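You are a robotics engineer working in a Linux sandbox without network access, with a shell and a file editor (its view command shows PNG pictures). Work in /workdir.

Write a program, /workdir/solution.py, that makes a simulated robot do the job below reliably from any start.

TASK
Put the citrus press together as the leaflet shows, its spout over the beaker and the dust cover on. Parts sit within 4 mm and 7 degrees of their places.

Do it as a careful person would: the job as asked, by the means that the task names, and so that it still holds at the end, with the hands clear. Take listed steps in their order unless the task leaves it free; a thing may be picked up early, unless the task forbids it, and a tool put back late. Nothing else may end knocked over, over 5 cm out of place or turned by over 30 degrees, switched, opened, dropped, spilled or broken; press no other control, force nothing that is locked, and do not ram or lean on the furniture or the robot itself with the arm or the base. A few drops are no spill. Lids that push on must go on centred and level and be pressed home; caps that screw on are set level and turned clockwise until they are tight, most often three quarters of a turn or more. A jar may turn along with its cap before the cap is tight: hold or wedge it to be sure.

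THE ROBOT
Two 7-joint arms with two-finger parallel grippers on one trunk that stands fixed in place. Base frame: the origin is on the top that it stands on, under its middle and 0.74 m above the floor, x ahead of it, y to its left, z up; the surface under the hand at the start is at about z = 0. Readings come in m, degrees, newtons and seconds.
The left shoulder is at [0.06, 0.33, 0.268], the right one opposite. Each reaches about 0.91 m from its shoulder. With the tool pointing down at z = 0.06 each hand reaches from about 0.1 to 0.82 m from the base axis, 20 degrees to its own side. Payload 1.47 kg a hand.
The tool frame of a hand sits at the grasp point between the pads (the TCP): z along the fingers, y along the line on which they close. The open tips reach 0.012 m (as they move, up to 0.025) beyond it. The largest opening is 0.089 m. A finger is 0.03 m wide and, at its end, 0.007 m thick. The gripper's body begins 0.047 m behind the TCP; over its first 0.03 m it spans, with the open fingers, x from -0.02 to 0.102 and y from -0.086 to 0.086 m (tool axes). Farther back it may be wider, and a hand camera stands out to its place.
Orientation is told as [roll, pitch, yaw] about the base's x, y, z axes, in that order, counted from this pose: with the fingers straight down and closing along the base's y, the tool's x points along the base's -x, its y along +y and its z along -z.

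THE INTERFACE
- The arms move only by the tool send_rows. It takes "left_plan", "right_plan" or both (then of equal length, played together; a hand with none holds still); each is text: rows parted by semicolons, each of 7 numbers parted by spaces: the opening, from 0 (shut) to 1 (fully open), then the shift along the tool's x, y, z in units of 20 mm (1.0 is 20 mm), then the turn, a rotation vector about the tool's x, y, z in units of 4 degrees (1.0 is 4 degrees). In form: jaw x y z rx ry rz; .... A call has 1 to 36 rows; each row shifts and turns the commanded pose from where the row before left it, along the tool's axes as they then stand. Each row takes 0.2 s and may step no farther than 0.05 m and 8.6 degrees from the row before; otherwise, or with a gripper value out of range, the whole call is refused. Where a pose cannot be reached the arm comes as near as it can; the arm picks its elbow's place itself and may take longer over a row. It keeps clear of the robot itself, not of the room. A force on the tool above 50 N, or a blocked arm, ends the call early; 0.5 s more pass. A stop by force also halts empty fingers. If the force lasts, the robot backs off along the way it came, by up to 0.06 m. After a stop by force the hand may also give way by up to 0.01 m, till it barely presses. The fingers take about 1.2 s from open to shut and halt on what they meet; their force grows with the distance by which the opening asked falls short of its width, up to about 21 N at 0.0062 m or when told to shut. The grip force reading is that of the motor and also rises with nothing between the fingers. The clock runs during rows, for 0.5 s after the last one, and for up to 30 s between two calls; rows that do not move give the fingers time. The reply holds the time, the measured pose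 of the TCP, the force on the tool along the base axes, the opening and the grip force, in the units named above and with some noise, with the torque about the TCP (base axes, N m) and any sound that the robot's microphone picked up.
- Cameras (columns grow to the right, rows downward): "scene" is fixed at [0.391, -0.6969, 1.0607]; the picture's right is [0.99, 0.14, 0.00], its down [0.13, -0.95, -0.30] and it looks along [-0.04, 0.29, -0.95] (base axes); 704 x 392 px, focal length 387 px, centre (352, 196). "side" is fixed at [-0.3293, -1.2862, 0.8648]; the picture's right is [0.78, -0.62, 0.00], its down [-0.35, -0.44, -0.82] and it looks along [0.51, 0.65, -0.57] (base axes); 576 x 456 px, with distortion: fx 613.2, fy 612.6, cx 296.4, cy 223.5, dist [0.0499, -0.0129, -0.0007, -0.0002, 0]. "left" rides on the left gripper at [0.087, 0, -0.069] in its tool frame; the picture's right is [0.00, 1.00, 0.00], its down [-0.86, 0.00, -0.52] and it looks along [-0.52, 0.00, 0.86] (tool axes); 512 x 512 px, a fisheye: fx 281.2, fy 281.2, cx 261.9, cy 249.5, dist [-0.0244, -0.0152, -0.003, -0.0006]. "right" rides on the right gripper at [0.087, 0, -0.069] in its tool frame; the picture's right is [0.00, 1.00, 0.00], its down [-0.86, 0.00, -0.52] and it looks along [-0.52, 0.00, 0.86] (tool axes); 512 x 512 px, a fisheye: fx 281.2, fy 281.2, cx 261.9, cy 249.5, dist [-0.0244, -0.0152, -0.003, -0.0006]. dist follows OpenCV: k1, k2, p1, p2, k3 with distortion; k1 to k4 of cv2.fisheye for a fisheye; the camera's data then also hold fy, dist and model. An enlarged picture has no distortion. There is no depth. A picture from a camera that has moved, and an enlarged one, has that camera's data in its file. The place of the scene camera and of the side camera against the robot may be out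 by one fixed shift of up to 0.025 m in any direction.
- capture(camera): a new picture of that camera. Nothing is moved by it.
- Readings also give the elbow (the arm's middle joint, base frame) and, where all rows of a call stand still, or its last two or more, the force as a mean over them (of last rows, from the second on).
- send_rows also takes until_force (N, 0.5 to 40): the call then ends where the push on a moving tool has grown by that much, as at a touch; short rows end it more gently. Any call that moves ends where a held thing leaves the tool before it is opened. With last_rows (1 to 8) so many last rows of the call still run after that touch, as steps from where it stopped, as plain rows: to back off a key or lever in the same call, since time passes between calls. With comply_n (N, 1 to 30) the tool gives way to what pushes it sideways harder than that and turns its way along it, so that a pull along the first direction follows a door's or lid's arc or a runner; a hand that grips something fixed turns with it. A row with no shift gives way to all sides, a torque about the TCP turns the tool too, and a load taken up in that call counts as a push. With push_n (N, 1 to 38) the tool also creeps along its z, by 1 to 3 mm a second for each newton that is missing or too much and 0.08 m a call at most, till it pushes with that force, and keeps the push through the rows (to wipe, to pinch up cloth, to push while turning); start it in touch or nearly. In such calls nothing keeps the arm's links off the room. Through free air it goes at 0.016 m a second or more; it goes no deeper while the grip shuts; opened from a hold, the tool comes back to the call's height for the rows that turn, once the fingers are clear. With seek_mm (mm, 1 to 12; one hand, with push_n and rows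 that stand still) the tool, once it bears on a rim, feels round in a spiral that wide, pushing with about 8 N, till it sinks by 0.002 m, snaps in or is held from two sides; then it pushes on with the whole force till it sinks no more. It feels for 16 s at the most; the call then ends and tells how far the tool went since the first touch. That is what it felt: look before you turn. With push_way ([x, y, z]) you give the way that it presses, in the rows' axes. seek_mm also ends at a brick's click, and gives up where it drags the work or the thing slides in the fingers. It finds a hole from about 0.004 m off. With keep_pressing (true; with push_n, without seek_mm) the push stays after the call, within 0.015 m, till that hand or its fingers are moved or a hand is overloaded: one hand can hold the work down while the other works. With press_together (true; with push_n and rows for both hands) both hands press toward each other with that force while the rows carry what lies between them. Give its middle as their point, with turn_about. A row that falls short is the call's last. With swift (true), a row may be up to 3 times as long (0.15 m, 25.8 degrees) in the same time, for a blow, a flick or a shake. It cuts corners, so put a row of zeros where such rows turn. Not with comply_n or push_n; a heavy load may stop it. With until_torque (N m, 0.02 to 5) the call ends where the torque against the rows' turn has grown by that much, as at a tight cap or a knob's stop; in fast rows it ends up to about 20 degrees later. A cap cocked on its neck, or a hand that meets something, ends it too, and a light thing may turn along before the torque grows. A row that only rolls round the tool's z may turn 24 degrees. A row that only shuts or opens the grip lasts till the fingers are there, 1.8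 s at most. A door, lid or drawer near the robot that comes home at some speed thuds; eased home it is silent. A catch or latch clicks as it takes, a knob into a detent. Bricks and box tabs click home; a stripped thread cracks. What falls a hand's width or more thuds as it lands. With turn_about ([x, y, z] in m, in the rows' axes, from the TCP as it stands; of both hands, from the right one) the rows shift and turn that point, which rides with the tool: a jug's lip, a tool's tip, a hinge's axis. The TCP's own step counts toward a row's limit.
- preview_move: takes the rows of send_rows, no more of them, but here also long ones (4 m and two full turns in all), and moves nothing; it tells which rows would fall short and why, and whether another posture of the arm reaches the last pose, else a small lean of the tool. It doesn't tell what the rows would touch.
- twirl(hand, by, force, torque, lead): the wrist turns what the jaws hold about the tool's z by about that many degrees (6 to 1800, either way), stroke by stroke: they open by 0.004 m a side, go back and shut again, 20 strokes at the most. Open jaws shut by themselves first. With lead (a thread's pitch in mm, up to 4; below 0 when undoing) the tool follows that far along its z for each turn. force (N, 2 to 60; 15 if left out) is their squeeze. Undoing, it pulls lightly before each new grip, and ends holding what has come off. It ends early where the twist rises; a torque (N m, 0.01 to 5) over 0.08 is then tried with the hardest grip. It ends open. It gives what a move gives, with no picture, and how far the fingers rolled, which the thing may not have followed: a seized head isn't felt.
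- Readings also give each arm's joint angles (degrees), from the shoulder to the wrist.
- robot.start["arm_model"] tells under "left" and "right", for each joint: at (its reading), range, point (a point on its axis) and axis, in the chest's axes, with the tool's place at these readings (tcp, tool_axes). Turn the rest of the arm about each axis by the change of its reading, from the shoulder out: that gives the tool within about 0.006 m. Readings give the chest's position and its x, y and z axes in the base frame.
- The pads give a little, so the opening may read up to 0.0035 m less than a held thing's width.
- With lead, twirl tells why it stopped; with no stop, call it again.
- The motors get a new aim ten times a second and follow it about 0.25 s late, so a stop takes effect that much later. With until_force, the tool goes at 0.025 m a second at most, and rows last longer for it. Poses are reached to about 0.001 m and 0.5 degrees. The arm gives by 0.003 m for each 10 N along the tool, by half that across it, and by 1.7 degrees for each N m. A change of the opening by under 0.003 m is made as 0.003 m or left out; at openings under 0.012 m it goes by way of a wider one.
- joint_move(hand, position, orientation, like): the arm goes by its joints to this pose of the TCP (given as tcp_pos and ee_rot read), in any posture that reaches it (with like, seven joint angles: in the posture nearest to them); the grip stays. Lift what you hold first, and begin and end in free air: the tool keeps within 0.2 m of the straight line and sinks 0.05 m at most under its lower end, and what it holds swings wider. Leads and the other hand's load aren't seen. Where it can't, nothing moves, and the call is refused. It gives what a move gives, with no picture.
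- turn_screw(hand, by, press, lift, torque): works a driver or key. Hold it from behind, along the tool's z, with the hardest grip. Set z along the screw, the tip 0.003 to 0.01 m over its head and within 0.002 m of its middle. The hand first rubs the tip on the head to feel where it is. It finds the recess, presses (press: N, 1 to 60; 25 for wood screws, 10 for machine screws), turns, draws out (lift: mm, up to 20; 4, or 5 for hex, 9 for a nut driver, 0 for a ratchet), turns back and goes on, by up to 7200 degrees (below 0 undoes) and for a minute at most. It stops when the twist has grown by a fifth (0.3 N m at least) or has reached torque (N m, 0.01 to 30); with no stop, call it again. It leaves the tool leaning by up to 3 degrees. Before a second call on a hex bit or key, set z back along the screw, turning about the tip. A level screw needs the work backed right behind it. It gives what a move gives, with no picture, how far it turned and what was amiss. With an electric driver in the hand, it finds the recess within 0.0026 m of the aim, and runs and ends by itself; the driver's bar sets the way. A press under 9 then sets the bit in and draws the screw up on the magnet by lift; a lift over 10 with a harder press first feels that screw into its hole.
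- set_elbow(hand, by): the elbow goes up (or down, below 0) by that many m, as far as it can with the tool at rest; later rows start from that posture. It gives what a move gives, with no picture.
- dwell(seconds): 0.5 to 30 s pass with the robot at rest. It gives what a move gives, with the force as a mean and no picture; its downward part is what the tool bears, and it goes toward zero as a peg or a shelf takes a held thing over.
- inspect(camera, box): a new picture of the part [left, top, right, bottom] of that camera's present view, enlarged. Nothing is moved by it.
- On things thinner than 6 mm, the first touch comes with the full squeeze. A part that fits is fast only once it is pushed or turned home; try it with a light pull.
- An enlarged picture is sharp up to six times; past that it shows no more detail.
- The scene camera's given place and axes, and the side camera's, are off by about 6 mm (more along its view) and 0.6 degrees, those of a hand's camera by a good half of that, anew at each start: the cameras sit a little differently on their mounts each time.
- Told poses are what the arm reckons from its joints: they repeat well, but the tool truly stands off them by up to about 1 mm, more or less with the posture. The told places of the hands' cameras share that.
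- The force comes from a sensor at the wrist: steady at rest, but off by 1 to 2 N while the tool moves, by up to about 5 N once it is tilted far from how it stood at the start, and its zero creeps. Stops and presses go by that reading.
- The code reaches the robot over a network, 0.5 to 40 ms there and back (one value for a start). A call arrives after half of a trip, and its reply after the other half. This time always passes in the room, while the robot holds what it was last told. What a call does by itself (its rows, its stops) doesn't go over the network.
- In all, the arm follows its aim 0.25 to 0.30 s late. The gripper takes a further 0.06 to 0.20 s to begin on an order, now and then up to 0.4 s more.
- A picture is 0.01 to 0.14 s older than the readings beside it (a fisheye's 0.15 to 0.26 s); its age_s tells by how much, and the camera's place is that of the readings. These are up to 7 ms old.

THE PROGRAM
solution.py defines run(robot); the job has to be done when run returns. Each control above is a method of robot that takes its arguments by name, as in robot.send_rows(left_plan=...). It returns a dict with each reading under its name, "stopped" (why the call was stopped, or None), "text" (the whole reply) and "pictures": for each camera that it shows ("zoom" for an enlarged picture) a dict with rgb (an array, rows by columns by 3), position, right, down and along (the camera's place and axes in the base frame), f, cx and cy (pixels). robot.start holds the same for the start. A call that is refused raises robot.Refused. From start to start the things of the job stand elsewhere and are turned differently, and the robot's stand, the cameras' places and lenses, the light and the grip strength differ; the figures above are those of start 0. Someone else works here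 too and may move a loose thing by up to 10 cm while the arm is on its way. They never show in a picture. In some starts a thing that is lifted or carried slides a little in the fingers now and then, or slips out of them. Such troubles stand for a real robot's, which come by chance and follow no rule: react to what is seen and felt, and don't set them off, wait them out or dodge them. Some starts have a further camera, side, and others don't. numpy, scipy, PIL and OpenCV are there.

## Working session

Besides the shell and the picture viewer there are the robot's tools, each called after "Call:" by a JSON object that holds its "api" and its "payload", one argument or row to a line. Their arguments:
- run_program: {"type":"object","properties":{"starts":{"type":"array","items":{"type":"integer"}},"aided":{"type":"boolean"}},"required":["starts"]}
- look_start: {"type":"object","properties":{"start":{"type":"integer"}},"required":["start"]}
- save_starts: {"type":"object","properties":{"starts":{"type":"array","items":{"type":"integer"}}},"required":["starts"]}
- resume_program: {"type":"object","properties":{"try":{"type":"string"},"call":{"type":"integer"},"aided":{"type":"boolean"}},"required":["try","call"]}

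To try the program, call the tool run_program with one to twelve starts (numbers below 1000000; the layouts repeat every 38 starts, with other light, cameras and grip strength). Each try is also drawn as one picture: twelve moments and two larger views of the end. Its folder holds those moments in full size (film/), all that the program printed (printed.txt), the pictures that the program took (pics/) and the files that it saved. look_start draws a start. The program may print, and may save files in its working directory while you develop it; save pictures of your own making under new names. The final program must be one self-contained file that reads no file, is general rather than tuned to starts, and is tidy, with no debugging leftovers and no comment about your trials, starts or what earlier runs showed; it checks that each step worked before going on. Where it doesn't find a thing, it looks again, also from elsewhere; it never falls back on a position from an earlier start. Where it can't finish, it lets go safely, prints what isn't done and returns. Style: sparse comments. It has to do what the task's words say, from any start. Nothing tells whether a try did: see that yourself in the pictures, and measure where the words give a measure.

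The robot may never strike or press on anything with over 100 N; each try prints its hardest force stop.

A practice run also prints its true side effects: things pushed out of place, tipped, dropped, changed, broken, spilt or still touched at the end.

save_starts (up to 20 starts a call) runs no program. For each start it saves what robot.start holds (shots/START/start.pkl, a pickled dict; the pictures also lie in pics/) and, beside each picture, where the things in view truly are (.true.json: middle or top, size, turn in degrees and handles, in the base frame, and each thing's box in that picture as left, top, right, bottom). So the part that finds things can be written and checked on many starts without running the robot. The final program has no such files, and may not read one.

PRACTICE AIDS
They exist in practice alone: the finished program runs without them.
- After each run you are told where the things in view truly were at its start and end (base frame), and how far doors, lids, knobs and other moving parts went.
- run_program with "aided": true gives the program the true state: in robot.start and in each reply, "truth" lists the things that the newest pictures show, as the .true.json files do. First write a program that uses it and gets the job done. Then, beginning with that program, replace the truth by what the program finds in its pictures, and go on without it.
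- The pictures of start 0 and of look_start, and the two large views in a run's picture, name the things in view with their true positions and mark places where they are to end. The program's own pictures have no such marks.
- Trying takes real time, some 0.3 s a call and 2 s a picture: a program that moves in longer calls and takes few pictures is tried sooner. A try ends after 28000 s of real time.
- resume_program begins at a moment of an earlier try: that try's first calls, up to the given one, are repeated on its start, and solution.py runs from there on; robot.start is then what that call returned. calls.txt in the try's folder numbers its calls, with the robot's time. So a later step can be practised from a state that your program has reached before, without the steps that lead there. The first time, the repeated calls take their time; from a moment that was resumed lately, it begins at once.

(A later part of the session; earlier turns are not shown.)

```bash
cd /workdir; cat src/40_arm.py src/45_plan.py dev/hook.py
```

```text
# ---------------------------------------------------------------- the arms

SHOULDER = {'left': np.array([0.06, 0.33, 0.268]), 'right': np.array([0.06, -0.33, 0.268])}
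OUTWARD = {'left': 1, 'right': -1}
OTHER = {'left': 'right', 'right': 'left'}
UPPER_ARM, FOREARM, WRIST_OFFSET, HAND_LENGTH = 0.2977, 0.3511, 0.076, 0.247
FULL_OPENING = 0.0888
DOWN = np.diag([-1.0, 1, -1, 1])
STILL = [0.0] * 6


def tool(x, y, z, yaw, lean=0.0):
    """A pose with the fingers down; a positive lean raises the camera."""
    return frame(x, y, z, yaw) @ DOWN @ turn('y', lean)


def heading(T):
    return math.degrees(math.atan2(-T[0, 1], T[1, 1]))


def bearing(side, T):
    """Distance and direction of the tool from the shoulder, and the wrist's turn (0 to 360) against that."""
    d = T[:2, 3] - SHOULDER[side][:2]
    azimuth = math.degrees(math.atan2(d[1], d[0]))
    return norm(d), azimuth, (heading(T) - azimuth) % 360


def around(side, r, azimuth, z, wrist, lean=0.0):
    x, y = SHOULDER[side][:2] + r * np.array([math.cos(math.radians(azimuth)), math.sin(math.radians(azimuth))])
    return tool(x, y, z, azimuth + wrist, lean)


def wrist_centre(side, T):
    """The wrist's centre as seen from the shoulder, for an arm that lies in an upright plane."""
    p = T[:3, 3] - HAND_LENGTH * T[:3, 2] - SHOULDER[side]
    out = np.array([p[0], p[1], 0])
    out = out - T[:3, 2] * (out @ T[:3, 2])
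    return p - WRIST_OFFSET * out / (norm(out) + 1e-9)


def plain_posture(side, T):
    """Joint angles with the elbow up and the arm in one upright plane."""
    w = wrist_centre(side, T)
    d = np.clip(norm(w), 0.14, 0.647)
    inner = math.acos((UPPER_ARM ** 2 + d * d - FOREARM ** 2) / (2 * UPPER_ARM * d))
    j2 = math.degrees(math.atan2(norm(w[:2]), w[2]) - inner) - 10.2
    j4 = math.degrees(math.acos((d * d - UPPER_ARM ** 2 - FOREARM ** 2) / (2 * UPPER_ARM * FOREARM))) + 22.9
    azimuth = math.degrees(math.atan2(w[1], w[0]))
    pitch = math.degrees(math.atan2(T[:2, 2] @ w[:2] / norm(w[:2]), -T[2, 2]))
    j7 = (heading(T) - azimuth) % 360 - 180
    return [round(v, 1) for v in (-OUTWARD[side] * azimuth, j2, 0, j4, 0, 180 - j2 - j4 - pitch, OUTWARD[side] * j7)]


def strain(side, T):
    """0 for a pose that comes easily to the arm, more towards its limits, infinite beyond them."""
    w = wrist_centre(side, T)
    twisted = max(abs(bearing(side, T)[2] - 180), abs(plain_posture(side, T)[6]))
    if not 0.15 < norm(w) < 0.638 or twisted > 155 or norm(w[:2]) < 0.07:
        return math.inf
    return ramp(norm(w), 0.21, 0.15) + ramp(norm(w), 0.57, 0.64) + ramp(twisted, 100, 160) + twisted / 1000


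def between(A, B, s):
    T = A @ twist([0, 0, 0, *(s * Rotation.from_matrix(A[:3, :3].T @ B[:3, :3]).as_rotvec())])
    T[:3, 3] = A[:3, 3] + s * (B[:3, 3] - A[:3, 3])
    return T


def sweep(side, A, B):
    """Poses after A up to B that go round the shoulder and keep the wrist within its range."""
    ends = [np.array([*bearing(side, T)[:2], T[2, 3], bearing(side, T)[2]]) for T in (A, B)]
    leans = [inv(around(side, *e)) @ T for e, T in zip(ends, (A, B))]
    d = ends[1] - ends[0]
    n = int(max(gap(A, B)[0] / 0.028, abs(d[1] + d[3]) / 7.5, abs(d[3]) / 12, gap(*leans)[1] / 5)) + 1
    return [around(side, *(ends[0] + d * i / n)) @ between(*leans, i / n) for i in range(1, n + 1)]


def drawn_in(side, T):
    """The same pose at an easy distance from the shoulder."""
    r, azimuth, _ = bearing(side, T)
    return frame(*apply(frame(yaw=azimuth), [np.clip(r, 0.26, 0.54) - r, 0, 0])) @ T


class Arm:
    def __init__(self, robot, side):
        self.robot, self.side = robot, side
        self.reading = robot.start
        self.opening = FULL_OPENING
        self.mount, self.calibrated, self.parked = np.eye(4), False, False
        self.lens = robot.start['pictures'][side]
        self.camera = inv(self.pose) @ View(self.lens).told

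    def read(self, name):
        return np.array(self.reading[self.side + '_' + name], float)

    @property
    def pose(self):
        T = frame(*self.read('tcp_pos'))
        T[:3, :3] = Rotation.from_euler('xyz', self.read('ee_rot'), degrees=True).as_matrix() @ DOWN[:3, :3]
        return T

    @property
    def width(self):
        return float(np.clip(self.read('gripper_width'), 0, FULL_OPENING))

    def rows(self, poses, step, spin):
        rows, T = [], self.pose
        for goal in poses:
            d, a = gap(T, goal)
            n = max(1, math.ceil(d / step), math.ceil(a / spin))
            line = [between(T, goal, i / n) for i in range(n + 1)]
            for A, B in zip(line, line[1:]):
                D = inv(A) @ B
                rows.append([*(D[:3, 3] / 0.02), *(Rotation.from_matrix(D[:3, :3]).as_rotvec(degrees=True) / 4)])
            T = goal
        return rows

    def plan(self, rows):
        jaw = min(1.0, self.opening / FULL_OPENING)
        return {self.side + '_plan': '; '.join(' '.join('%.4f' % v for v in (jaw, *row)) for row in rows)}

    def send(self, rows, **options):
        for i in range(0, len(rows), 36):
            self.reading = self.robot.send_rows(**self.plan(rows[i:i + 36]), **options)
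            if self.reading['stopped']:
                break
        return self.reading['stopped']

    def move(self, poses, step=0.032, spin=8.0):
        return self.send(self.rows(poses, step, spin) + [STILL] * 2)

    def feel(self, T, force, step=0.005, **options):
        """Go slowly towards T and stop at a touch."""
        return self.send(self.rows([T], step, 2.0), until_force=force, **options)

    def can_follow(self, poses):
        poses = poses[::-1][::len(poses) // 30 + 1][::-1]
        try:
            return 'every row is in reach' in self.robot.preview_move(**self.plan(self.rows(poses, 10, 100)))['text']
        except self.robot.Refused:
            return False

    def swing(self, T):
        """Go to T by the joints, into the plain posture."""
        angles = Rotation.from_matrix(T[:3, :3] @ DOWN[:3, :3]).as_euler('xyz', degrees=True)
        try:
            self.reading = self.robot.joint_move(hand=self.side, position=[float(v) for v in T[:3, 3]],
                                                 orientation=[float(v) for v in angles],
                                                 like=plain_posture(self.side, T))
        except self.robot.Refused:
            return False
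        self.parked = False
        self.send([STILL] * 2)
        return gap(self.pose, T)[0] < 0.01

    def set_opening(self, opening):
        self.opening = min(opening, FULL_OPENING)
        return self.send([STILL] * 2)

    def view(self, picture):
        return View(picture, self.mount, [(gripper_shape(self.width), self.pose)], self.side)

    def picture(self):
        return self.view(self.robot.capture(camera=self.side)['pictures'][self.side])

    def close_up(self, points, margin=0.012):
        """An enlarged picture that holds the given points."""
        eye = View(self.lens)
        eye.told = self.pose @ self.camera
        eye.set_mount(self.mount)
        uv = eye.project(points)
        middle = (uv.min(0) + uv.max(0)) / 2
        half = np.ptp(uv, axis=0).max() / 2 + margin * eye.scale(np.mean(points, 0))
        half = np.clip(half, eye.w / 12, eye.w / 3)
        middle = np.clip(middle, half, np.array([eye.w, eye.h]) - half)
        box = [int(round(v)) for v in (*(middle - half), *(middle + half))]
        return self.view(self.robot.inspect(camera=self.side, box=box)['pictures']['zoom'])


# ---------------------------------------------------------------- planning

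PARKING = 115
MAST_AND_COLUMNS = [(0, 0, 0.06, 2), *((*SHOULDER[s][:2], 0.062, 2) for s in SIDES)]
ROBOT_POSTS = {OTHER[s]: np.array([*MAST_AND_COLUMNS, (*around(s, 0.075, OUTWARD[s] * (PARKING - 90), 0, 0)[:2, 3], 0.068, 2)])
               for s in SIDES}
FAR_LIMIT = 0.725
CRUISE = 0.11
LEANS = (0, -12, 12, -24, 24, -35, 35)
Grip = collections.namedtuple('Grip', 'side tool width lean')


def grip_pose(pinch, yaw, lean):
    """The tool in the part's frame, with the pads' lowest corner at the pinch's floor."""
    R, tip = DOWN @ turn('y', lean), tip_reach(pinch.width * MM)
    side = -1 if lean > 0 else 1
    corner = apply(R, [side * 0.015, 0, tip])
    beside = 15 * math.cos(math.radians(lean)) if pinch.y else max(15 - 0.45 * abs(lean), 2)
    return frame(yaw=yaw) @ frame(*(np.array([-side * beside, pinch.y, pinch.floor]) * MM - corner)) @ R


def approach_opening(width):
    return min(FULL_OPENING, width + 0.016)


def load_balls(name, hold):
    P = SHAPES[name].points[::len(SHAPES[name].points) // 50 + 1]
    P = apply(hold, np.vstack([P, P[::2] * (0.5, 0.5, 1)]))
    return np.column_stack([P, np.full(len(P), 2 * MM)])


def post_distance(W, posts):
    if not len(posts):
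        return np.full(W.shape[:-1], 1.0)
    out = np.hypot(W[..., 0, None] - posts[:, 0], W[..., 1, None] - posts[:, 1]) - posts[:, 2]
    up = W[..., 2, None] - posts[:, 3]
    return np.where((out > 0) & (up > 0), np.hypot(out, up), np.maximum(out, up)).min(-1)


def carried(poses, balls):
    poses = np.array(poses)
    return np.einsum('nij,mj->nmi', poses[:, :3, :3], balls[:, :3]) + poses[:, None, :3, 3]


class Room:
    """What stands where: loose things in the robot's frame, fitted parts in that of the press's base."""

    def __init__(self):
        self.loose, self.fitted, self.easels, self.clutter = {}, {}, [], np.zeros((0, 2))
        self.span, self.refused = (0.0, 0.0), []

    def pose(self, name):
        return self.loose['base'] @ self.fitted[name] if name in self.fitted else self.loose[name]

    def seat(self, name):
        return self.loose['base'] @ seat_of(name)

    def press(self):
        return ['base', *self.fitted]

    def assembly(self):
        return Group([(SHAPES['base'], np.eye(4)), *((SHAPES[n], T) for n, T in self.fitted.items())])

    def bodies(self, without=()):
        return [(SHAPES[n], self.pose(n)) for n in (*self.loose, *self.fitted) if n not in without]

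    def posts(self, without=()):
        posts = [(*p, 0.007, 0.09) for p in self.clutter]
        for name in {*self.loose, *self.fitted} - {*without}:
            T = self.pose(name)
            if name in POSTS and tilt_of(T) < 8:
                posts += [(*apply(T, [x * MM, y * MM, 0])[:2], r * MM, T[2, 3] + top * MM) for x, y, r, top in POSTS[name]]
            else:
                P, middle = apply(T, SHAPES[name].points), apply(T, SHAPES[name].middle)
                posts.append((*middle[:2], norm(P[:, :2] - middle[:2]).max(), P[:, 2].max()))
        return np.array(posts).reshape(-1, 4)

    def over_things(self, poses, balls, posts):
        """For each pose, the room between the balls and the posts or the easels."""
        W = carried(poses, balls)
        near = ((posts[:, :2] > W.min((0, 1))[:2] - 0.15) & (posts[:, :2] < W.max((0, 1))[:2] + 0.15)).all(1)
        d = post_distance(W, posts[near])
        for easel in self.easels:
            x, y, z = np.moveaxis(apply(inv(easel), W), -1, 0)
            out = np.stack([abs(x) - 0.215, np.maximum(z - 0.268, 0.5 * z - 0.866 * y - 0.006)], -1)
            d = np.minimum(d, np.where((out > 0).all(-1), norm(out), out.max(-1)))
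        return (d - balls[:, 3]).min(1)

    def beside_walls(self, side, poses, balls):
        W = carried(poses, balls)
        return (np.minimum(post_distance(W, ROBOT_POSTS[side]), FAR_LIMIT - W[..., 0]) - balls[:, 3]).min(1)

    def costs(self, side, poses, opening, rise, without=()):
        """How awkward it is for the hand to come down to each pose from the given height above it."""
        cost = np.array([max(strain(side, T), strain(side, lifted(T, rise))) for T in poses])
        if np.isfinite(cost).any():
            balls, posts = gripper_balls(opening), self.posts(without)
            lowest = carried(poses, balls)[..., 2] - balls[:, 3]
            posts = posts[posts[:, 3] > lowest.min() - 1.5 * MM]
            room = np.minimum(self.over_things(poses, balls, posts), self.beside_walls(side, poses, balls))
            room = np.minimum(room, lowest[:, 12:].min(1))
            cost += np.where(room > 2 * MM, 2 * ramp(room, 0.025, 0) ** 2 + 0.3 * ramp(room, 0.06, 0), np.inf)
        for U in (U for s, U in self.refused if s == side):
            cost += [ramp(norm(T[:2, 3] - U[:2, 3]), 0.16, 0.08) * (0.5 + 2 * ramp(gap(T, U)[1], 60, 10)) for T in poses]
        return cost

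    def nest(self, name):
        """The parts that one on its seat sits in or on."""
        return [name, 'dish'] if SEATS[name].y else [name, *self.press()]

    def seat_costs(self, side, name, poses, width):
        rise = (SEATS[name].entry - SEATS[name].z) * MM + 0.025
        turns = (-50, 0, 50) if name == 'small cone' else (0,)
        return np.max([self.costs(side, [spun(T, a) for T in poses], width + 0.01, rise, self.nest(name)) for a in turns], 0)

    def grips(self, name, start, end=None):
        """Ways (cost, grip) to take the part at start and put it on its seat, or else at end, best first."""
        found, seat = [], self.seat(name) if end is None else end
        period = SEATS[name].period if end is None else 15
        beneath = self.nest(name) if gap(start, self.seat(name))[0] < 0.03 else [name]
        for side, pinch, lean in itertools.product(SIDES, PINCHES[name], LEANS[:3] if end is None else LEANS):
            width, tools = pinch.width * MM, [grip_pose(pinch, yaw, lean) for yaw in ANY_WAY]
            opening = approach_opening(width)
            take = self.costs(side, [start @ G for G in tools], opening, CRUISE, beneath)
            if np.isfinite(take).any():
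                ends = [seat @ G for G in tools]
                put = self.seat_costs(side, name, ends, width) if end is None else self.costs(side, ends, opening, CRUISE, [name])
                for i in (yaw // 15 for yaw in pinch.yaws):
                    square = abs(wrap(15 * i, 180)) / 50 if name == 'paddle' else 0
                    cost = take[i] + put[i % (period // 15)::period // 15].min() + abs(lean) / 25 + square
                    if np.isfinite(cost):
                        found.append((cost + 0.5 * (pinch.width > 60), Grip(side, tools[i], width, lean)))
        return sorted(found, key=lambda f: f[0])

    def free_spots(self, name, near):
        """Bare places on the table, the roomy ones between the press and the given pose first."""
        G = grid((0.16, self.span[0]), (0.52, self.span[1]), 0.02).reshape(-1, 3)
        ball = np.array([[0, 0, 0, norm(SHAPES[name].points[:, :2]).max()]])
        poses = [frame(*p) for p in G]
        room = self.over_things(poses, ball, np.vstack([self.posts([name]), MAST_AND_COLUMNS + np.array([0, 0, 0.12, 0])]) + (0, 0, 0, 1))
        cost = 3 * ramp(room, 0.06, 0.01) + 2 * norm(G - self.loose['base'][:3, 3]) + 2 * norm(G - near[:3, 3])
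        spots = []
        for i in np.argsort(cost):
            if room[i] > 0.015 and all(norm(G[i] - T[:3, 3]) > 0.07 for T in spots):
                spots.append(poses[i])
        return spots

    def ways(self, name, ready):
        """(cost, grip, spot): straight to the seat with no spot, or to a spot that is easier to go on from."""
        start = self.loose[name]
        ways = [(cost, grip, None) for cost, grip in self.grips(name, start)]
        if not ways or ways[0][0] > 2.5:
            for spot in self.free_spots(name, start)[:6]:
                onward = self.grips(name, spot)
                if onward:
                    ways += [(cost + onward[0][0] + 1.5, grip, spot) for cost, grip in self.grips(name, start, spot)]
        return sorted(ways, key=lambda w: w[0] - 0.25 * (w[1].side in ready))

    def route(self, side, A, B, balls, without=()):
        """Poses from A to B that rise first and pass over everything, or None."""
        far = gap(A, B)[0] > 0.08 or gap(A, B)[1] > 20
        stops = [A, drawn_in(side, A), drawn_in(side, B), B] if far else [A, B]
        poses = [A] + [T for a, b in zip(stops, stops[1:]) if max(gap(a, b)) > 1e-3 for T in sweep(side, a, b)]
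        if self.beside_walls(side, poses, balls).min() < min(0, self.beside_walls(side, [A], balls)[0] - MM):
            return None
        posts, low = self.posts(without), min(A[2, 3], B[2, 3])
        z = np.array([T[2, 3] for T in poses])
        need = np.maximum(z + CRUISE - (carried(poses, balls)[..., 2] - balls[:, 3]).min(1), low)
        for _ in range(40):
            tight = self.over_things([lifted(T, dz) for T, dz in zip(poses, need - z)], balls, posts) < 0.018
            need += 0.01 * tight
            if not tight.any():
                break
        need = np.maximum(need, z)
        need = np.minimum(np.maximum.accumulate(need), np.maximum.accumulate(need[::-1])[::-1])
        steps = abs(np.subtract.outer(np.arange(len(z)), np.arange(len(z))))
        need = (need - 0.016 * np.maximum(steps - 1, 0)).max(1)
        poses = [lifted(T, dz) for T, dz in zip(poses, need - z)]
        return poses[:1] + poses + poses[-1:] + [B]

import pickle as _pk, os as _os, time as _time
_N={'citrus press base':'base','drip dish':'dish','juice beaker':'beaker','drive spindle':'spindle','spouted juice bowl':'bowl','pulp strainer':'strainer','pulp paddle':'paddle','small reamer cone':'small cone','large reamer cone':'large cone','dust cover':'cover'}
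_S=None
def log(*a):
    with open('log.txt','a') as f: print(*a,file=f)
class Spy:
    def __init__(s,robot,keep=True):
        s._r=robot; s.start=robot.start; s.Refused=robot.Refused; s.truth={t['name']:t for t in robot.start.get('truth',[])}; s.n=0; s.last=robot.start; s.keep=keep; s.tag=''
    def __getattr__(s,name):
        f=getattr(s._r,name)
        def g(**kw):
            try: r=f(**kw)
            except s.Refused as e:
                s.n+=1; log('   [%d] %s REFUSED %s'%(s.n,name,str(e)[:200])); raise
            s.n+=1
            for t in r.get('truth',[]):
                o=s.truth.get(t['name'])
                if o and t['name'] in _N and 'centre' in t and _os.environ.get('X') and norm(np.array(o['centre'])-t['centre'])>0.004: log('   [%d] truth moved'%s.n,t['name'],o['centre'],t['centre'])
                s.truth[t['name']]=t
            if 'left_tcp_pos' in r: s.last=r
            if name=='preview_move' and 'every row is in reach' not in r['text']: log('   [%d] preview'%s.n,r['text'][:260].replace('\n',' '))
            if r.get('pictures') and s.keep:
                for k,p in r['pictures'].items():
                    q=dict(p); q['png']=cv2.imencode('.png',p['rgb'])[1]; del q['rgb']
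                    _pk.dump(dict(pic=q,cam=kw.get('camera'),truth=dict(s.truth),tag=s.tag,reading={a:b for a,b in s.last.items() if a.startswith(('left_','right_'))}),open('v%04d.pkl'%s.n,'wb'))
            if r.get('stopped') and not ('until_force' in kw and 'left the tool' not in r['stopped'] ): log('   [%d t=%s] %s STOP %s'%(s.n,r.get('t'),name,r['stopped'][:150]))
            if 'heard' in r: log('   [%d] heard'%s.n,r['heard'])
            return r
        return g
def spy(robot):
    global _S
    np.set_printoptions(precision=2,suppress=True,linewidth=200)
    _S=Spy(robot); return _S
def tag(t): _S.tag=t
def note(*a): log('[%d %.0fs]'%(_S.n,_S.last['t']),*a)
def show(T,U=None):
    if U is not None: return '(%.1f %.1f %.1f|%.1f %.1f %.1f)'%(*((U[:3,3]-T[:3,3])/MM),*Rotation.from_matrix(U[:3,:3]@T[:3,:3].T).as_rotvec(degrees=True))
    return '(%.1f %.1f %.1f|%.1f %.1f %.1f)'%(*(T[:3,3]/MM),*Rotation.from_matrix(T[:3,:3]).as_rotvec(degrees=True))
def _true(name):
    for n,t in _S.truth.items():
        if _N.get(n)==name: return frame(*t['centre'][:2],t['foot_top_z'][0],t['yaw'])@frame(0,{'base':.04,'bowl':.019}.get(name,0)),t
    return None,None
def err(name,T):
    U,t=_true(name)
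    if U is None: return ''
    per={'base':360,'bowl':360,'paddle':180,'spindle':90}.get(name)
    return 'ERR[%.1f %.1f %.1f%s%s]'%(*((T[:3,3]-U[:3,3])/MM),' y%.1f'%wrap(yaw_of(T)-yaw_of(U),per) if per else '',' tilt%d'%t['tilt'] if t['tilt'] else '')
def rel(name):
    U,t=_true(name); B,_=_true('base')
    if U is None or B is None: return ''
    D=inv(B)@U
    return 'REL[%.1f %.1f %.1f y%.0f t%d]'%(*(D[:3,3]/MM),yaw_of(D),t['tilt'])
def state(name):
    U,t=_true(name)
    return '' if t is None else 'TRUE %s z%s tilt %s yaw %s'%(t['centre'],t['foot_top_z'],t['tilt'],t['yaw'])
```

```bash
cd /workdir; cat src/50_job.py
```

```text
# ---------------------------------------------------------------- the job

HIGH = 0.33
FAIR = 0.3
HOME = 2.2 * MM
TRIES = 7


class Mishap(Exception):
    """A step did not work; a fresh look may mend it."""


class Blocked(Mishap):
    """The arm cannot go that way."""


class Load:
    """A part in the fingers: its pose in the tool's frame, and how a picture shows that."""

    def __init__(self, arm, name, grip, origin, view):
        self.arm, self.name, self.grip, self.origin, self.width = arm, name, grip, origin, arm.width
        self.hold = inv(arm.pose) @ origin
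        T, self.support = fit_held(view, SHAPES[name], arm.pose, self.hold, 0)
        self.bias = inv(origin) @ T

    @property
    def pose(self):
        return self.arm.pose @ self.hold

    def lost(self):
        return self.arm.width < 0.35 * self.width

    def look(self):
        shape, hand = SHAPES[self.name], self.arm.pose
        tag('load ' + self.name)
        view = self.arm.close_up(apply(self.pose, shape.points), 0.016)
        T, support = fit_held(view, shape, hand, self.hold @ self.bias, self.support)
        hold = inv(hand) @ T @ inv(self.bias)
        note('load', self.name, '%.2f/%.2f' % (support, self.support), 'width %.1f' % (self.arm.width / MM), show(inv(self.hold) @ hold), err(self.name, hand @ hold))
        if self.lost() or support < 0.55 * self.support:
            raise Mishap('the %s has shifted in the fingers' % self.name)
        shift, angle = gap(hold, self.hold)
        if shift > 1.0 * MM or angle > 2:
            self.hold = hold


class Job:
    def __init__(self, robot):
        self.arms = {side: Arm(robot, side) for side in SIDES}
        self.room = Room()
        self.load = None
        self.doubted = []

    # ------------------------------------------------------------ getting about

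    def move(self, arm, poses, **speed):
        stopped = arm.move(poses, **speed)
        if self.load and self.load.lost():
            raise Mishap('the %s slipped out of the fingers' % self.load.name)
        if stopped and 'left the tool' not in stopped:
            raise Mishap('the %s hand was stopped on its way' % arm.side)
        if stopped:
            self.move(arm, poses[-1:], **speed)

    def go(self, arm, T, then=()):
        """Take the hand over everything to T, if it can also go on from there."""
        balls = gripper_balls(max(arm.width, arm.opening))
        if self.load:
            balls = np.vstack([balls, load_balls(self.load.name, self.load.hold)])
        poses = self.room.route(arm.side, arm.pose, T, balls)
        if not poses or not arm.can_follow([*poses, *then]):
            self.room.refused.append((arm.side, T))
            raise Blocked('the %s arm has no way there' % arm.side)
        self.move(arm, poses)

    def rise(self, arm):
        T = drawn_in(arm.side, arm.pose)
        if T[2, 3] < HIGH - 0.01:
            self.go(arm, lifted(T, HIGH - T[2, 3]))

    def park(self, arm):
        if not arm.parked:
            self.rise(arm)
            arm.swing(around(arm.side, 0.56, OUTWARD[arm.side] * PARKING, 0.35, 180))
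            arm.parked = True

    def use(self, side):
        self.park(self.arms[OTHER[side]])
        return self.arms[side]

    def approach(self, arm, T, then=()):
        """Bring the empty hand to T, in the plain posture."""
        self.rise(arm)
        r, azimuth, wrist = bearing(arm.side, T)
        arm.swing(around(arm.side, np.clip(r, 0.3, 0.48), azimuth, HIGH, wrist))
        self.go(arm, T, then)

    # ------------------------------------------------------------ looking

    def pictures(self, stations):
        views = []
        for side in sorted(SIDES, key=lambda s: self.arms[s].parked):
            arm = self.use(side)
            self.rise(arm)
            arm.opening = FULL_OPENING
            for r, azimuth, wrist, lean in stations:
                arm.swing(around(side, r, azimuth * OUTWARD[side], 0.36, wrist, lean))
                tag('survey')
                views.append(arm.picture())
        return views

    def survey(self):
        """Find the press and the loose parts anew."""
        room = self.room
        views = self.pictures([(0.29, azimuth, 180, 20) for azimuth in (-55, 0, 55)])
        names = [n for n in PARTS if n not in room.fitted and not (n == 'base' and room.fitted)]
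        hiding = room.bodies(room.loose.keys() - {'base'}) if room.fitted else []
        groups = {n: clusters(n, [f for v in views for f in detect(v, n, hiding=hiding)]) for n in names}
        if not room.loose:
            sure = {n: g[0] for n, g in groups.items() if g and len(g[0]) > 1}
            calibrate([(v, n, fit_in_depth(v, SHAPES[n], T)[0]) for n, g in sure.items() for _, T, v in g],
                      {n: (SHAPES[n], g[0][1]) for n, g in sure.items()}, views)
            for view in views:
                self.arms[view.side].mount = view.mount
        for name in names:
            found = [(q * 0.5 ** sum(n == name and gap(T, U)[0] < 0.015 for n, U in self.doubted), T)
                     for q, T in ranked(views, name, groups[name], hiding)]
            room.loose.pop(name, None)
            if found and max(q for q, _ in found) > 0.1:
                room.loose[name] = max(found, key=lambda f: f[0])[1]
            note('found', name, [(round(float(q), 2), *T[:2, 3].round(2).tolist()) for q, T in found[:2]], name in room.loose and err(name, room.loose[name]))
        bodies = room.bodies()
        if not room.easels:
            room.easels = find_easels(views, bodies)
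            across = [T[1, 3] for T in room.loose.values()]
            room.span = min(across), max(across)
        room.clutter = find_clutter(views, bodies + [(LEAFLET, T @ turn('x', -30)) for T in room.easels])

    def calibrate(self, arm):
        """Learn how the camera sits on the hand by looking at the press from several sides."""
        press, B, sightings = self.room.assembly(), self.room.loose['base'], []
        azimuth = bearing(arm.side, B)[1]
        for wrist, height, back, lean in ((90, 0.18, 0, 10), (90, 0.08, 0.03, 0), (180, 0.09, 0, 0),
                                          (270, 0.08, 0.03, 0), (270, 0.18, 0, 10)):
            T = tool(*B[:2, 3], press.middle[2] + height, azimuth + wrist, lean) @ frame(-back)
            if not np.isfinite(self.room.costs(arm.side, [T], arm.opening, 0)[0]):
                continue
            try:
                (self.go if sightings else self.approach)(arm, T)
            except Blocked:
                continue
            tag('calib')
            view = arm.close_up(apply(B, press.points))
            U, support = fit_in_depth(view, press, search([view], press, B, 14 * MM, 2 * MM, (-3, 0, 3))[0][1])
            note('calib view', support.round(2), show(inv(B) @ U))
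            if support[0] < FAIR:
                raise Mishap('the press is not where it was')
            sightings.append((view, 'base', U))
        if len(sightings) < 2:
            raise Mishap('the %s hand cannot look at the press' % arm.side)
        B = spun(B, np.median([yaw_of(inv(B) @ U) for _, _, U in sightings]))
        poses, support = calibrate(sightings, {'base': (press, B)}, [v for v, _, _ in sightings])
        note('calibrated', arm.side, support.round(2), show(sightings[0][0].mount), err('base', poses['base']))
        if np.median(support) < FAIR:
            raise Mishap('the press moved while it was looked at')
        arm.mount, arm.calibrated, self.room.loose['base'] = sightings[0][0].mount, True, poses['base']

    def look_at(self, arm, name, radius):
        T, shape, hiding = self.room.loose[name], SHAPES[name], self.room.bodies([name])
        tag('look ' + name)
        view = arm.close_up(apply(T, shape.points), radius + 0.006)
        yaws = np.linspace(-1, 1, 7) * radius / MM if len(turns(name, T)) > 1 else (0,)
        U, support = refind(view, shape, T, hiding, radius, yaws)
        note('look', name, '%.2f' % support, show(inv(T) @ U), err(name, U))
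        if support < FAIR:
            self.doubted.append((name, T))
            raise Mishap('the %s is not where it was' % name)
        self.room.loose[name] = U
        return U

    def find_seat(self, name):
        """The seat's pose, as the part that it lies on shows it to the hand that holds the load."""
        room, arm, anchor = self.room, self.load.arm, SEATS[name].anchor
        B, press, T = room.loose['base'], room.assembly(), room.pose(anchor)
        hiding = [*room.bodies(room.press()), (SHAPES[name], self.load.pose)]
        tag('seat ' + name)
        view = arm.close_up(apply(T, SHAPES[anchor].points), 0.035)
        U, support = refind(view, press, B, hiding, 6 * MM, sigma=STEADY)
        note('press', '%.2f' % support, show(inv(B) @ U), err('base', U))
        if support < FAIR:
            raise Mishap('the press is not where it was')
        room.loose['base'], seat = U, U @ seat_of(name)
        if anchor != 'base':
            T, support = fit([view], SHAPES[anchor], room.pose(anchor), hiding + room.bodies([anchor]), STEADY, 2 * MM)
            note('  anchor', anchor, support.round(2), show(inv(room.pose(anchor)) @ T), err(anchor, T))
            if support[0] > FAIR:
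                seat[:2, 3] = T[:2, 3]
        return seat

    def check_seated(self, arm, name, seat, leeway):
        """Look whether the part that was let go sits on its seat."""
        room, shape, T = self.room, SHAPES[name], self.room.loose[name]
        hiding = room.bodies([name])
        tag('seated ' + name)
        view = arm.close_up(apply(T, shape.points))
        U, support = refind(view, shape, lifted(T, seat[2, 3] - T[2, 3]), hiding, 4 * MM)
        D = inv(seat) @ U
        askew = abs(wrap(yaw_of(D), SEATS[name].period)) if SEATS[name].period > 15 else 0
        note('SEATED', name, '%.2f' % support, show(D), err(name, U), rel(name))
        if support > FAIR and norm(D[:2, 3]) < leeway and askew < 5.5:
            room.fitted[name] = inv(room.loose['base']) @ U
            del room.loose[name]
            return
        room.loose[name], support = fit([view], shape, U, hiding, FREE, 4 * MM)
        note('NOT SEATED', support, show(inv(seat) @ room.loose[name]))
        if support[0] < FAIR:
            raise Mishap('the %s did not stay on its seat' % name)

    # ------------------------------------------------------------ handling

    def take(self, arm, name, grip):
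        room, shape = self.room, SHAPES[name]
        arm.opening = approach_opening(grip.width)
        goal = room.loose[name] @ grip.tool
        self.approach(arm, lifted(goal, CRUISE), [goal])
        T = self.look_at(arm, name, 12 * MM)
        tips = apply(T @ grip.tool, gripper_balls(grip.width)[:12, :3])[:, 2].min() - 4 * MM
        clear = apply(T, shape.points)[:, 2].max() - tips + 0.012
        self.move(arm, [lifted(T @ grip.tool, clear)], step=0.02)
        T = self.look_at(arm, name, 4 * MM)
        self.move(arm, [lifted(T @ grip.tool, clear - 0.005)])
        if arm.feel(T @ grip.tool, 5, 0.003):
            raise Mishap('the fingers met something beside the %s' % name)
        arm.set_opening(0)
        note('closed on', name, 'width %.1f' % (arm.width / MM), 'off', show(inv(T @ grip.tool) @ arm.pose), arm.read('ft_force'))
        tag('ref ' + name)
        view = arm.close_up(apply(T, shape.points), 0.016)
        if name == 'spindle':
            T = spun(T, wrap(heading(arm.pose) - heading(T @ grip.tool)))
        U, support = fit([view], shape, T, room.bodies([name]), STEADY if name == 'spindle' else FLAT, 2 * MM)
        if not -4.5 * MM < arm.width - grip.width < 3 * MM or support[0] < FAIR:
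            raise Mishap('the fingers missed the %s' % name)
        self.load = Load(arm, name, grip, U, view)
        note('ref', support.round(2), show(inv(grip.tool), self.load.hold), 'bias', show(self.load.bias))
        del room.loose[name]
        self.move(arm, [lifted(arm.pose, 0.03)], step=0.012)

    def release(self, rise):
        load, arm, self.load = self.load, self.load.arm, None
        self.room.loose[load.name] = load.pose
        arm.set_opening(load.width + 0.011)
        self.move(arm, [lifted(arm.pose, rise)], step=0.012)

    def carry(self, places, costs, above):
        """Carry the load to above(tool pose) for the easiest of the places; gives that place."""
        for _ in range(4):
            tools = [T @ inv(self.load.hold) for T in places]
            cost = costs(tools)
            best = int(np.argmin(cost))
            if not np.isfinite(cost[best]):
                break
            try:
                self.go(self.load.arm, above(tools[best]), [tools[best]])
                return places[best]
            except Blocked:
                pass
        raise Mishap('the %s cannot be brought there as it is held' % self.load.name)

    def set_down(self, spots):
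        load, arm = self.load, self.load.arm
        place = self.carry([T @ frame(yaw=yaw) for T in spots for yaw in ANY_WAY],
                           lambda tools: self.room.costs(arm.side, tools, load.width + 0.012, CRUISE),
                           lambda T: lifted(T, 0.04))
        try:
            load.look()
        except Mishap:
            if load.lost():
                raise
        self.move(arm, [lifted(place @ inv(load.hold), 0.02)])
        arm.feel(lifted(place @ inv(load.hold), -0.01), 3, 0.0015)
        self.release(0.06)
        self.room.loose[load.name] = place

    def lower(self, place, reach=0.004):
        """Lower the load to the place till it touches; gives how far short of it that is."""
        load, arm = self.load, self.load.arm
        touched = arm.feel(lifted(place @ inv(load.hold), -reach), 4, 0.0015)
        short = load.pose[2, 3] - place[2, 3]
        note('touch', load.name, bool(touched), 'short %.1f' % (short / MM), arm.read('ft_force'), err(load.name, load.pose))
        if load.lost():
            raise Mishap('the %s slipped out of the fingers' % load.name)
        if not touched:
            raise Mishap('the %s met no seat' % load.name)
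        return short

    def press_home(self, place, **options):
        load, arm = self.load, self.load.arm
        arm.send([STILL] * 4, push_n=8, push_way=[float(v) for v in -arm.pose[2, :3]], **options)
        short = load.pose[2, 3] - place[2, 3]
        note('pushed', load.name, options, 'short %.1f' % (short / MM), arm.read('ft_force'), err(load.name, load.pose), options and arm.reading['text'][-200:])
        self.move(arm, [lifted(arm.pose, 1.0 * MM)])
        return short

    def insert(self, place):
        """Lower the load on to its seat, feeling for the way in; tells whether it went home."""
        load, arm = self.load, self.load.arm
        short = self.lower(place)
        if short > HOME:
            short = self.press_home(place)
        if short > HOME and load.name == 'small cone':
            for angle in (*range(7, 50, 7), *range(-7, -50, -7)):
                turned = place @ frame(yaw=angle)
                self.move(arm, [lifted(arm.pose, 2 * MM), lifted(turned @ inv(load.hold), short + 2 * MM)], spin=7)
                now = self.lower(turned)
                if now < short - 1.2 * MM:
                    return now < HOME or self.press_home(turned) < HOME
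        if short > HOME:
            short = self.press_home(place, seek_mm=3)
        return short < HOME

    def fit_on(self, leeway):
        room, load, arm = self.room, self.load, self.load.arm
        name, seat = load.name, SEATS[load.name]
        entry = (seat.entry - seat.z) * MM
        back = frame(-min(0.07, 1.3 * norm(SHAPES[name].points[:, :2]).max()) if not seat.y else 0)
        stand_off = lambda T: lifted(T @ back, entry + 0.05)
        place = self.carry([room.seat(name) @ frame(yaw=yaw) for yaw in range(0, 360, seat.period)],
                           lambda tools: room.seat_costs(arm.side, name, tools, load.width), stand_off)
        way = inv(room.seat(name)) @ place
        for attempt in range(3):
            place = self.find_seat(name) @ way
            self.move(arm, [lifted(place @ inv(load.hold), entry + h) for h in (0.045, 0.018)], step=0.02)
            load.look()
            self.move(arm, [lifted(place @ inv(load.hold), entry + 0.005)], step=0.01)
            if self.insert(place):
                self.release(0.07)
                return self.check_seated(arm, name, place, leeway)
            self.move(arm, [lifted(arm.pose, entry + 0.02), stand_off(place @ inv(load.hold))], step=0.012)
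        raise Mishap('the %s does not go home' % name)

    def bring(self, name, leeway):
        """Take the part to its seat, or to a spot from which that is easier."""
        if name not in self.room.loose or 'base' not in self.room.loose:
            raise Mishap('the %s or the base was not found' % name)
        for _ in range(8):
            ways = self.room.ways(name, [s for s in SIDES if not self.arms[s].parked])
            if not ways:
                break
            cost, grip, spot = ways[0]
            note('WAY', name, round(cost, 1), grip.side, grip.lean, round(grip.width / MM), spot is not None and spot[:2, 3].round(2))
            arm = self.use(grip.side)
            if spot is None and not arm.calibrated:
                self.calibrate(arm)
            try:
                self.take(arm, name, grip)
            except Blocked:
                continue
            return self.fit_on(leeway) if spot is None else self.set_down([spot])
        raise Mishap('no hand can take the %s' % name)

    def free_hands(self):
        """Put down what is held and draw the hands up."""
        load = self.load
        if load and not load.lost():
            self.move(load.arm, [lifted(load.arm.pose, 0.02)], step=0.01)
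            self.set_down(self.room.free_spots(load.name, load.origin)[:3])
        self.load = None
        for arm in self.arms.values():
            if not arm.parked and arm.pose[2, 3] < HIGH - 0.02:
                if arm.opening == 0:
                    arm.set_opening(arm.width + 0.011)
                arm.move([lifted(arm.pose, 0.05)], step=0.012)
                self.rise(arm)

    def work(self):
        for arm in self.arms.values():
            arm.move([lifted(arm.pose, 0.38 - arm.pose[2, 3])])
        self.survey()
        for name in SEATS:
            for attempt in range(TRIES):
                try:
                    self.bring(name, (2.2 + 0.4 * attempt) * MM)
                except Mishap as mishap:
                    note('MISHAP', mishap, state(name))
                    self.free_hands()
                    self.survey()
                    note('   after', state(name))
                if name in self.room.fitted:
                    break
            else:
                raise Mishap('the %s is not fitted' % name)
        for arm in self.arms.values():
            self.rise(arm)


def run(robot):
    robot = spy(robot)
    job = Job(robot)
    try:
        job.work()
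        note('DONE', *[n + rel(n) for n in SEATS])
    except Mishap as mishap:
        note('FAILED', mishap)
        print('Not done:', mishap)
```

Call:
{"api": "run_program", "payload": {
  "starts": [4,6],
  "aided": true
}}

```text
start 4: the program ran to its end; ended at 670 s after 387 calls; force stops 0; side effects: none; picture: runs/013_start4/film.png
truly, at the start (base frame, m): citrus press base middle [0.375, 0.034, 0.057], turned -86.0 degrees; drip dish middle [0.186, -0.171, 0.01], turned 157.0 degrees; juice beaker middle [0.422, -0.349, 0.033], turned -54.0 degrees; drive spindle middle [0.235, -0.019, 0.027], turned -157.0 degrees; spouted juice bowl middle [0.46, 0.287, 0.023], turned -8.0 degrees; pulp strainer middle [0.282, 0.222, 0.015], turned -94.0 degrees; pulp paddle middle [0.155, 0.057, 0.006], turned 139.0 degrees; small reamer cone middle [0.333, -0.114, 0.019], turned 95.0 degrees; large reamer cone middle [0.309, -0.239, 0.024], turned 173.0 degrees; dust cover middle [0.435, -0.155, 0.043], turned -90.0 degrees; leaflet middle [0.617, -0.284, 0.133], turned -91.0 degrees; paprika pot middle [0.335, 0.43, 0.043], turned -82.0 degrees; oregano pot middle [0.425, 0.43, 0.043], turned -85.0 degrees
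truly, at the end (base frame, m): citrus press base middle [0.374, 0.034, 0.057], turned -86.0 degrees; drip dish middle [0.312, 0.03, 0.016], turned 71.0 degrees; juice beaker middle [0.312, 0.03, 0.043], turned -5.0 degrees; drive spindle middle [0.414, 0.037, 0.129], turned -169.0 degrees; spouted juice bowl middle [0.396, 0.036, 0.118], turned -86.0 degrees; pulp strainer middle [0.414, 0.036, 0.141], turned -50.0 degrees; pulp paddle middle [0.414, 0.037, 0.14], turned 106.0 degrees; small reamer cone middle [0.415, 0.037, 0.165], turned 102.0 degrees; large reamer cone middle [0.415, 0.037, 0.173], turned -139.0 degrees; dust cover middle [0.416, 0.036, 0.183], turned -86.0 degrees; brown mailer front wall middle [0.02, -0.8, 0.002], turned to 0.0 degrees (shut 90.0, open 0.0); brown mailer right front ear middle [0.021, -0.909, 0.002], turned to -0.0 degrees (shut 90.0, open 0.0); brown mailer left front ear middle [0.021, -0.691, 0.002], turned to -0.0 degrees (shut 90.0, open 0.0); brown mailer middle [0.104, -0.8, 0.002], turned -90.0 degrees; leaflet middle [0.617, -0.284, 0.133], turned -91.0 degrees
truly, parts that move: brown mailer front wall turns from 90 (shut) to 0 (open) degrees: 0 at the start, 0 to 0 on the way, 0 at the end; brown mailer right front ear turns from 90 (shut) to 0 (open) degrees: -0 at the start, -0 to -0 on the way, -0 at the end; brown mailer left front ear turns from 90 (shut) to 0 (open) degrees: -0 at the start, -0 to -0 on the way, -0 at the end; brown mailer left back ear turns from 90 (shut) to 0 (open) degrees: 0 at the start, 0 to 0 on the way, 0 at the end; brown mailer left inner wall turns from 90 (shut) to 0 (open) degrees: 0 at the start, 0 to 0 on the way, 0 at the end; brown mailer left lid wing turns from 90 (shut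) to 0 (open) degrees: 0 at the start, 0 to 0 on the way, 0 at the end; brown mailer left wall top turns from 90 (shut) to 0 (open) degrees: 0 at the start, 0 to 0 on the way, 0 at the end; brown mailer left outer wall turns from 90 (shut) to 0 (open) degrees: -0 at the start, -0 to -0 on the way, -0 at the end

start 6: the program ran to its end; ended at 585 s after 351 calls; force stops 0; side effects: none; picture: runs/013_start6/film.png
truly, at the start (base frame, m): citrus press base middle [0.438, -0.089, 0.057], turned -179.0 degrees; drip dish middle [0.356, 0.083, 0.01], turned 9.0 degrees; juice beaker middle [0.275, -0.087, 0.033], turned -58.0 degrees; drive spindle middle [0.314, 0.201, 0.027], turned 25.0 degrees; spouted juice bowl middle [0.539, 0.194, 0.023], turned -79.0 degrees; pulp strainer middle [0.285, 0.299, 0.015], turned -84.0 degrees; pulp paddle middle [0.187, 0.099, 0.006], turned -134.0 degrees; small reamer cone middle [0.282, -0.204, 0.019], turned 132.0 degrees; large reamer cone middle [0.41, -0.271, 0.024], turned -74.0 degrees; dust cover middle [0.129, -0.105, 0.043], turned -85.0 degrees; leaflet middle [0.63, -0.326, 0.133], turned -87.0 degrees
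truly, at the end (base frame, m): citrus press base middle [0.438, -0.089, 0.057], turned -179.0 degrees; drip dish middle [0.437, -0.026, 0.016], turned 9.0 degrees; juice beaker middle [0.439, -0.026, 0.043], turned 2.0 degrees; drive spindle middle [0.439, -0.129, 0.129], turned 1.0 degrees; spouted juice bowl middle [0.453, -0.117, 0.118], turned 128.0 degrees; pulp strainer middle [0.439, -0.13, 0.141], turned -35.0 degrees; pulp paddle middle [0.439, -0.129, 0.14], turned -179.0 degrees; small reamer cone middle [0.438, -0.129, 0.165], turned 176.0 degrees; large reamer cone middle [0.439, -0.129, 0.173], turned -74.0 degrees; dust cover middle [0.439, -0.128, 0.183], turned -51.0 degrees; brown mailer front wall middle [0.02, -0.8, 0.002], turned to 0.0 degrees (shut 90.0, open 0.0); brown mailer right front ear middle [0.021, -0.909, 0.002], turned to -0.0 degrees (shut 90.0, open 0.0); leaflet middle [0.63, -0.326, 0.133], turned -87.0 degrees; brown mailer left front ear middle [0.021, -0.691, 0.002], turned to -0.0 degrees (shut 90.0, open 0.0); brown mailer middle [0.103, -0.8, 0.002], turned -90.0 degrees
truly, parts that move: brown mailer front wall turns from 90 (shut) to 0 (open) degrees: 0 at the start, 0 to 0 on the way, 0 at the end; brown mailer right front ear turns from 90 (shut) to 0 (open) degrees: -0 at the start, -0 to -0 on the way, -0 at the end; brown mailer left front ear turns from 90 (shut) to 0 (open) degrees: -0 at the start, -0 to -0 on the way, -0 at the end; brown mailer left back ear turns from 90 (shut) to 0 (open) degrees: 0 at the start, 0 to 0 on the way, 0 at the end; brown mailer left inner wall turns from 90 (shut) to 0 (open) degrees: 0 at the start, 0 to 0 on the way, 0 at the end; brown mailer left lid wing turns from 90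 (shut) to 0 (open) degrees: 0 at the start, 0 to 0 on the way, 0 at the end; brown mailer left wall top turns from 90 (shut) to 0 (open) degrees: 0 at the start, 0 to 0 on the way, 0 at the end; brown mailer left outer wall turns from 90 (shut) to 0 (open) degrees: -0 at the start, -0 to -0 on the way, -0 at the end
```

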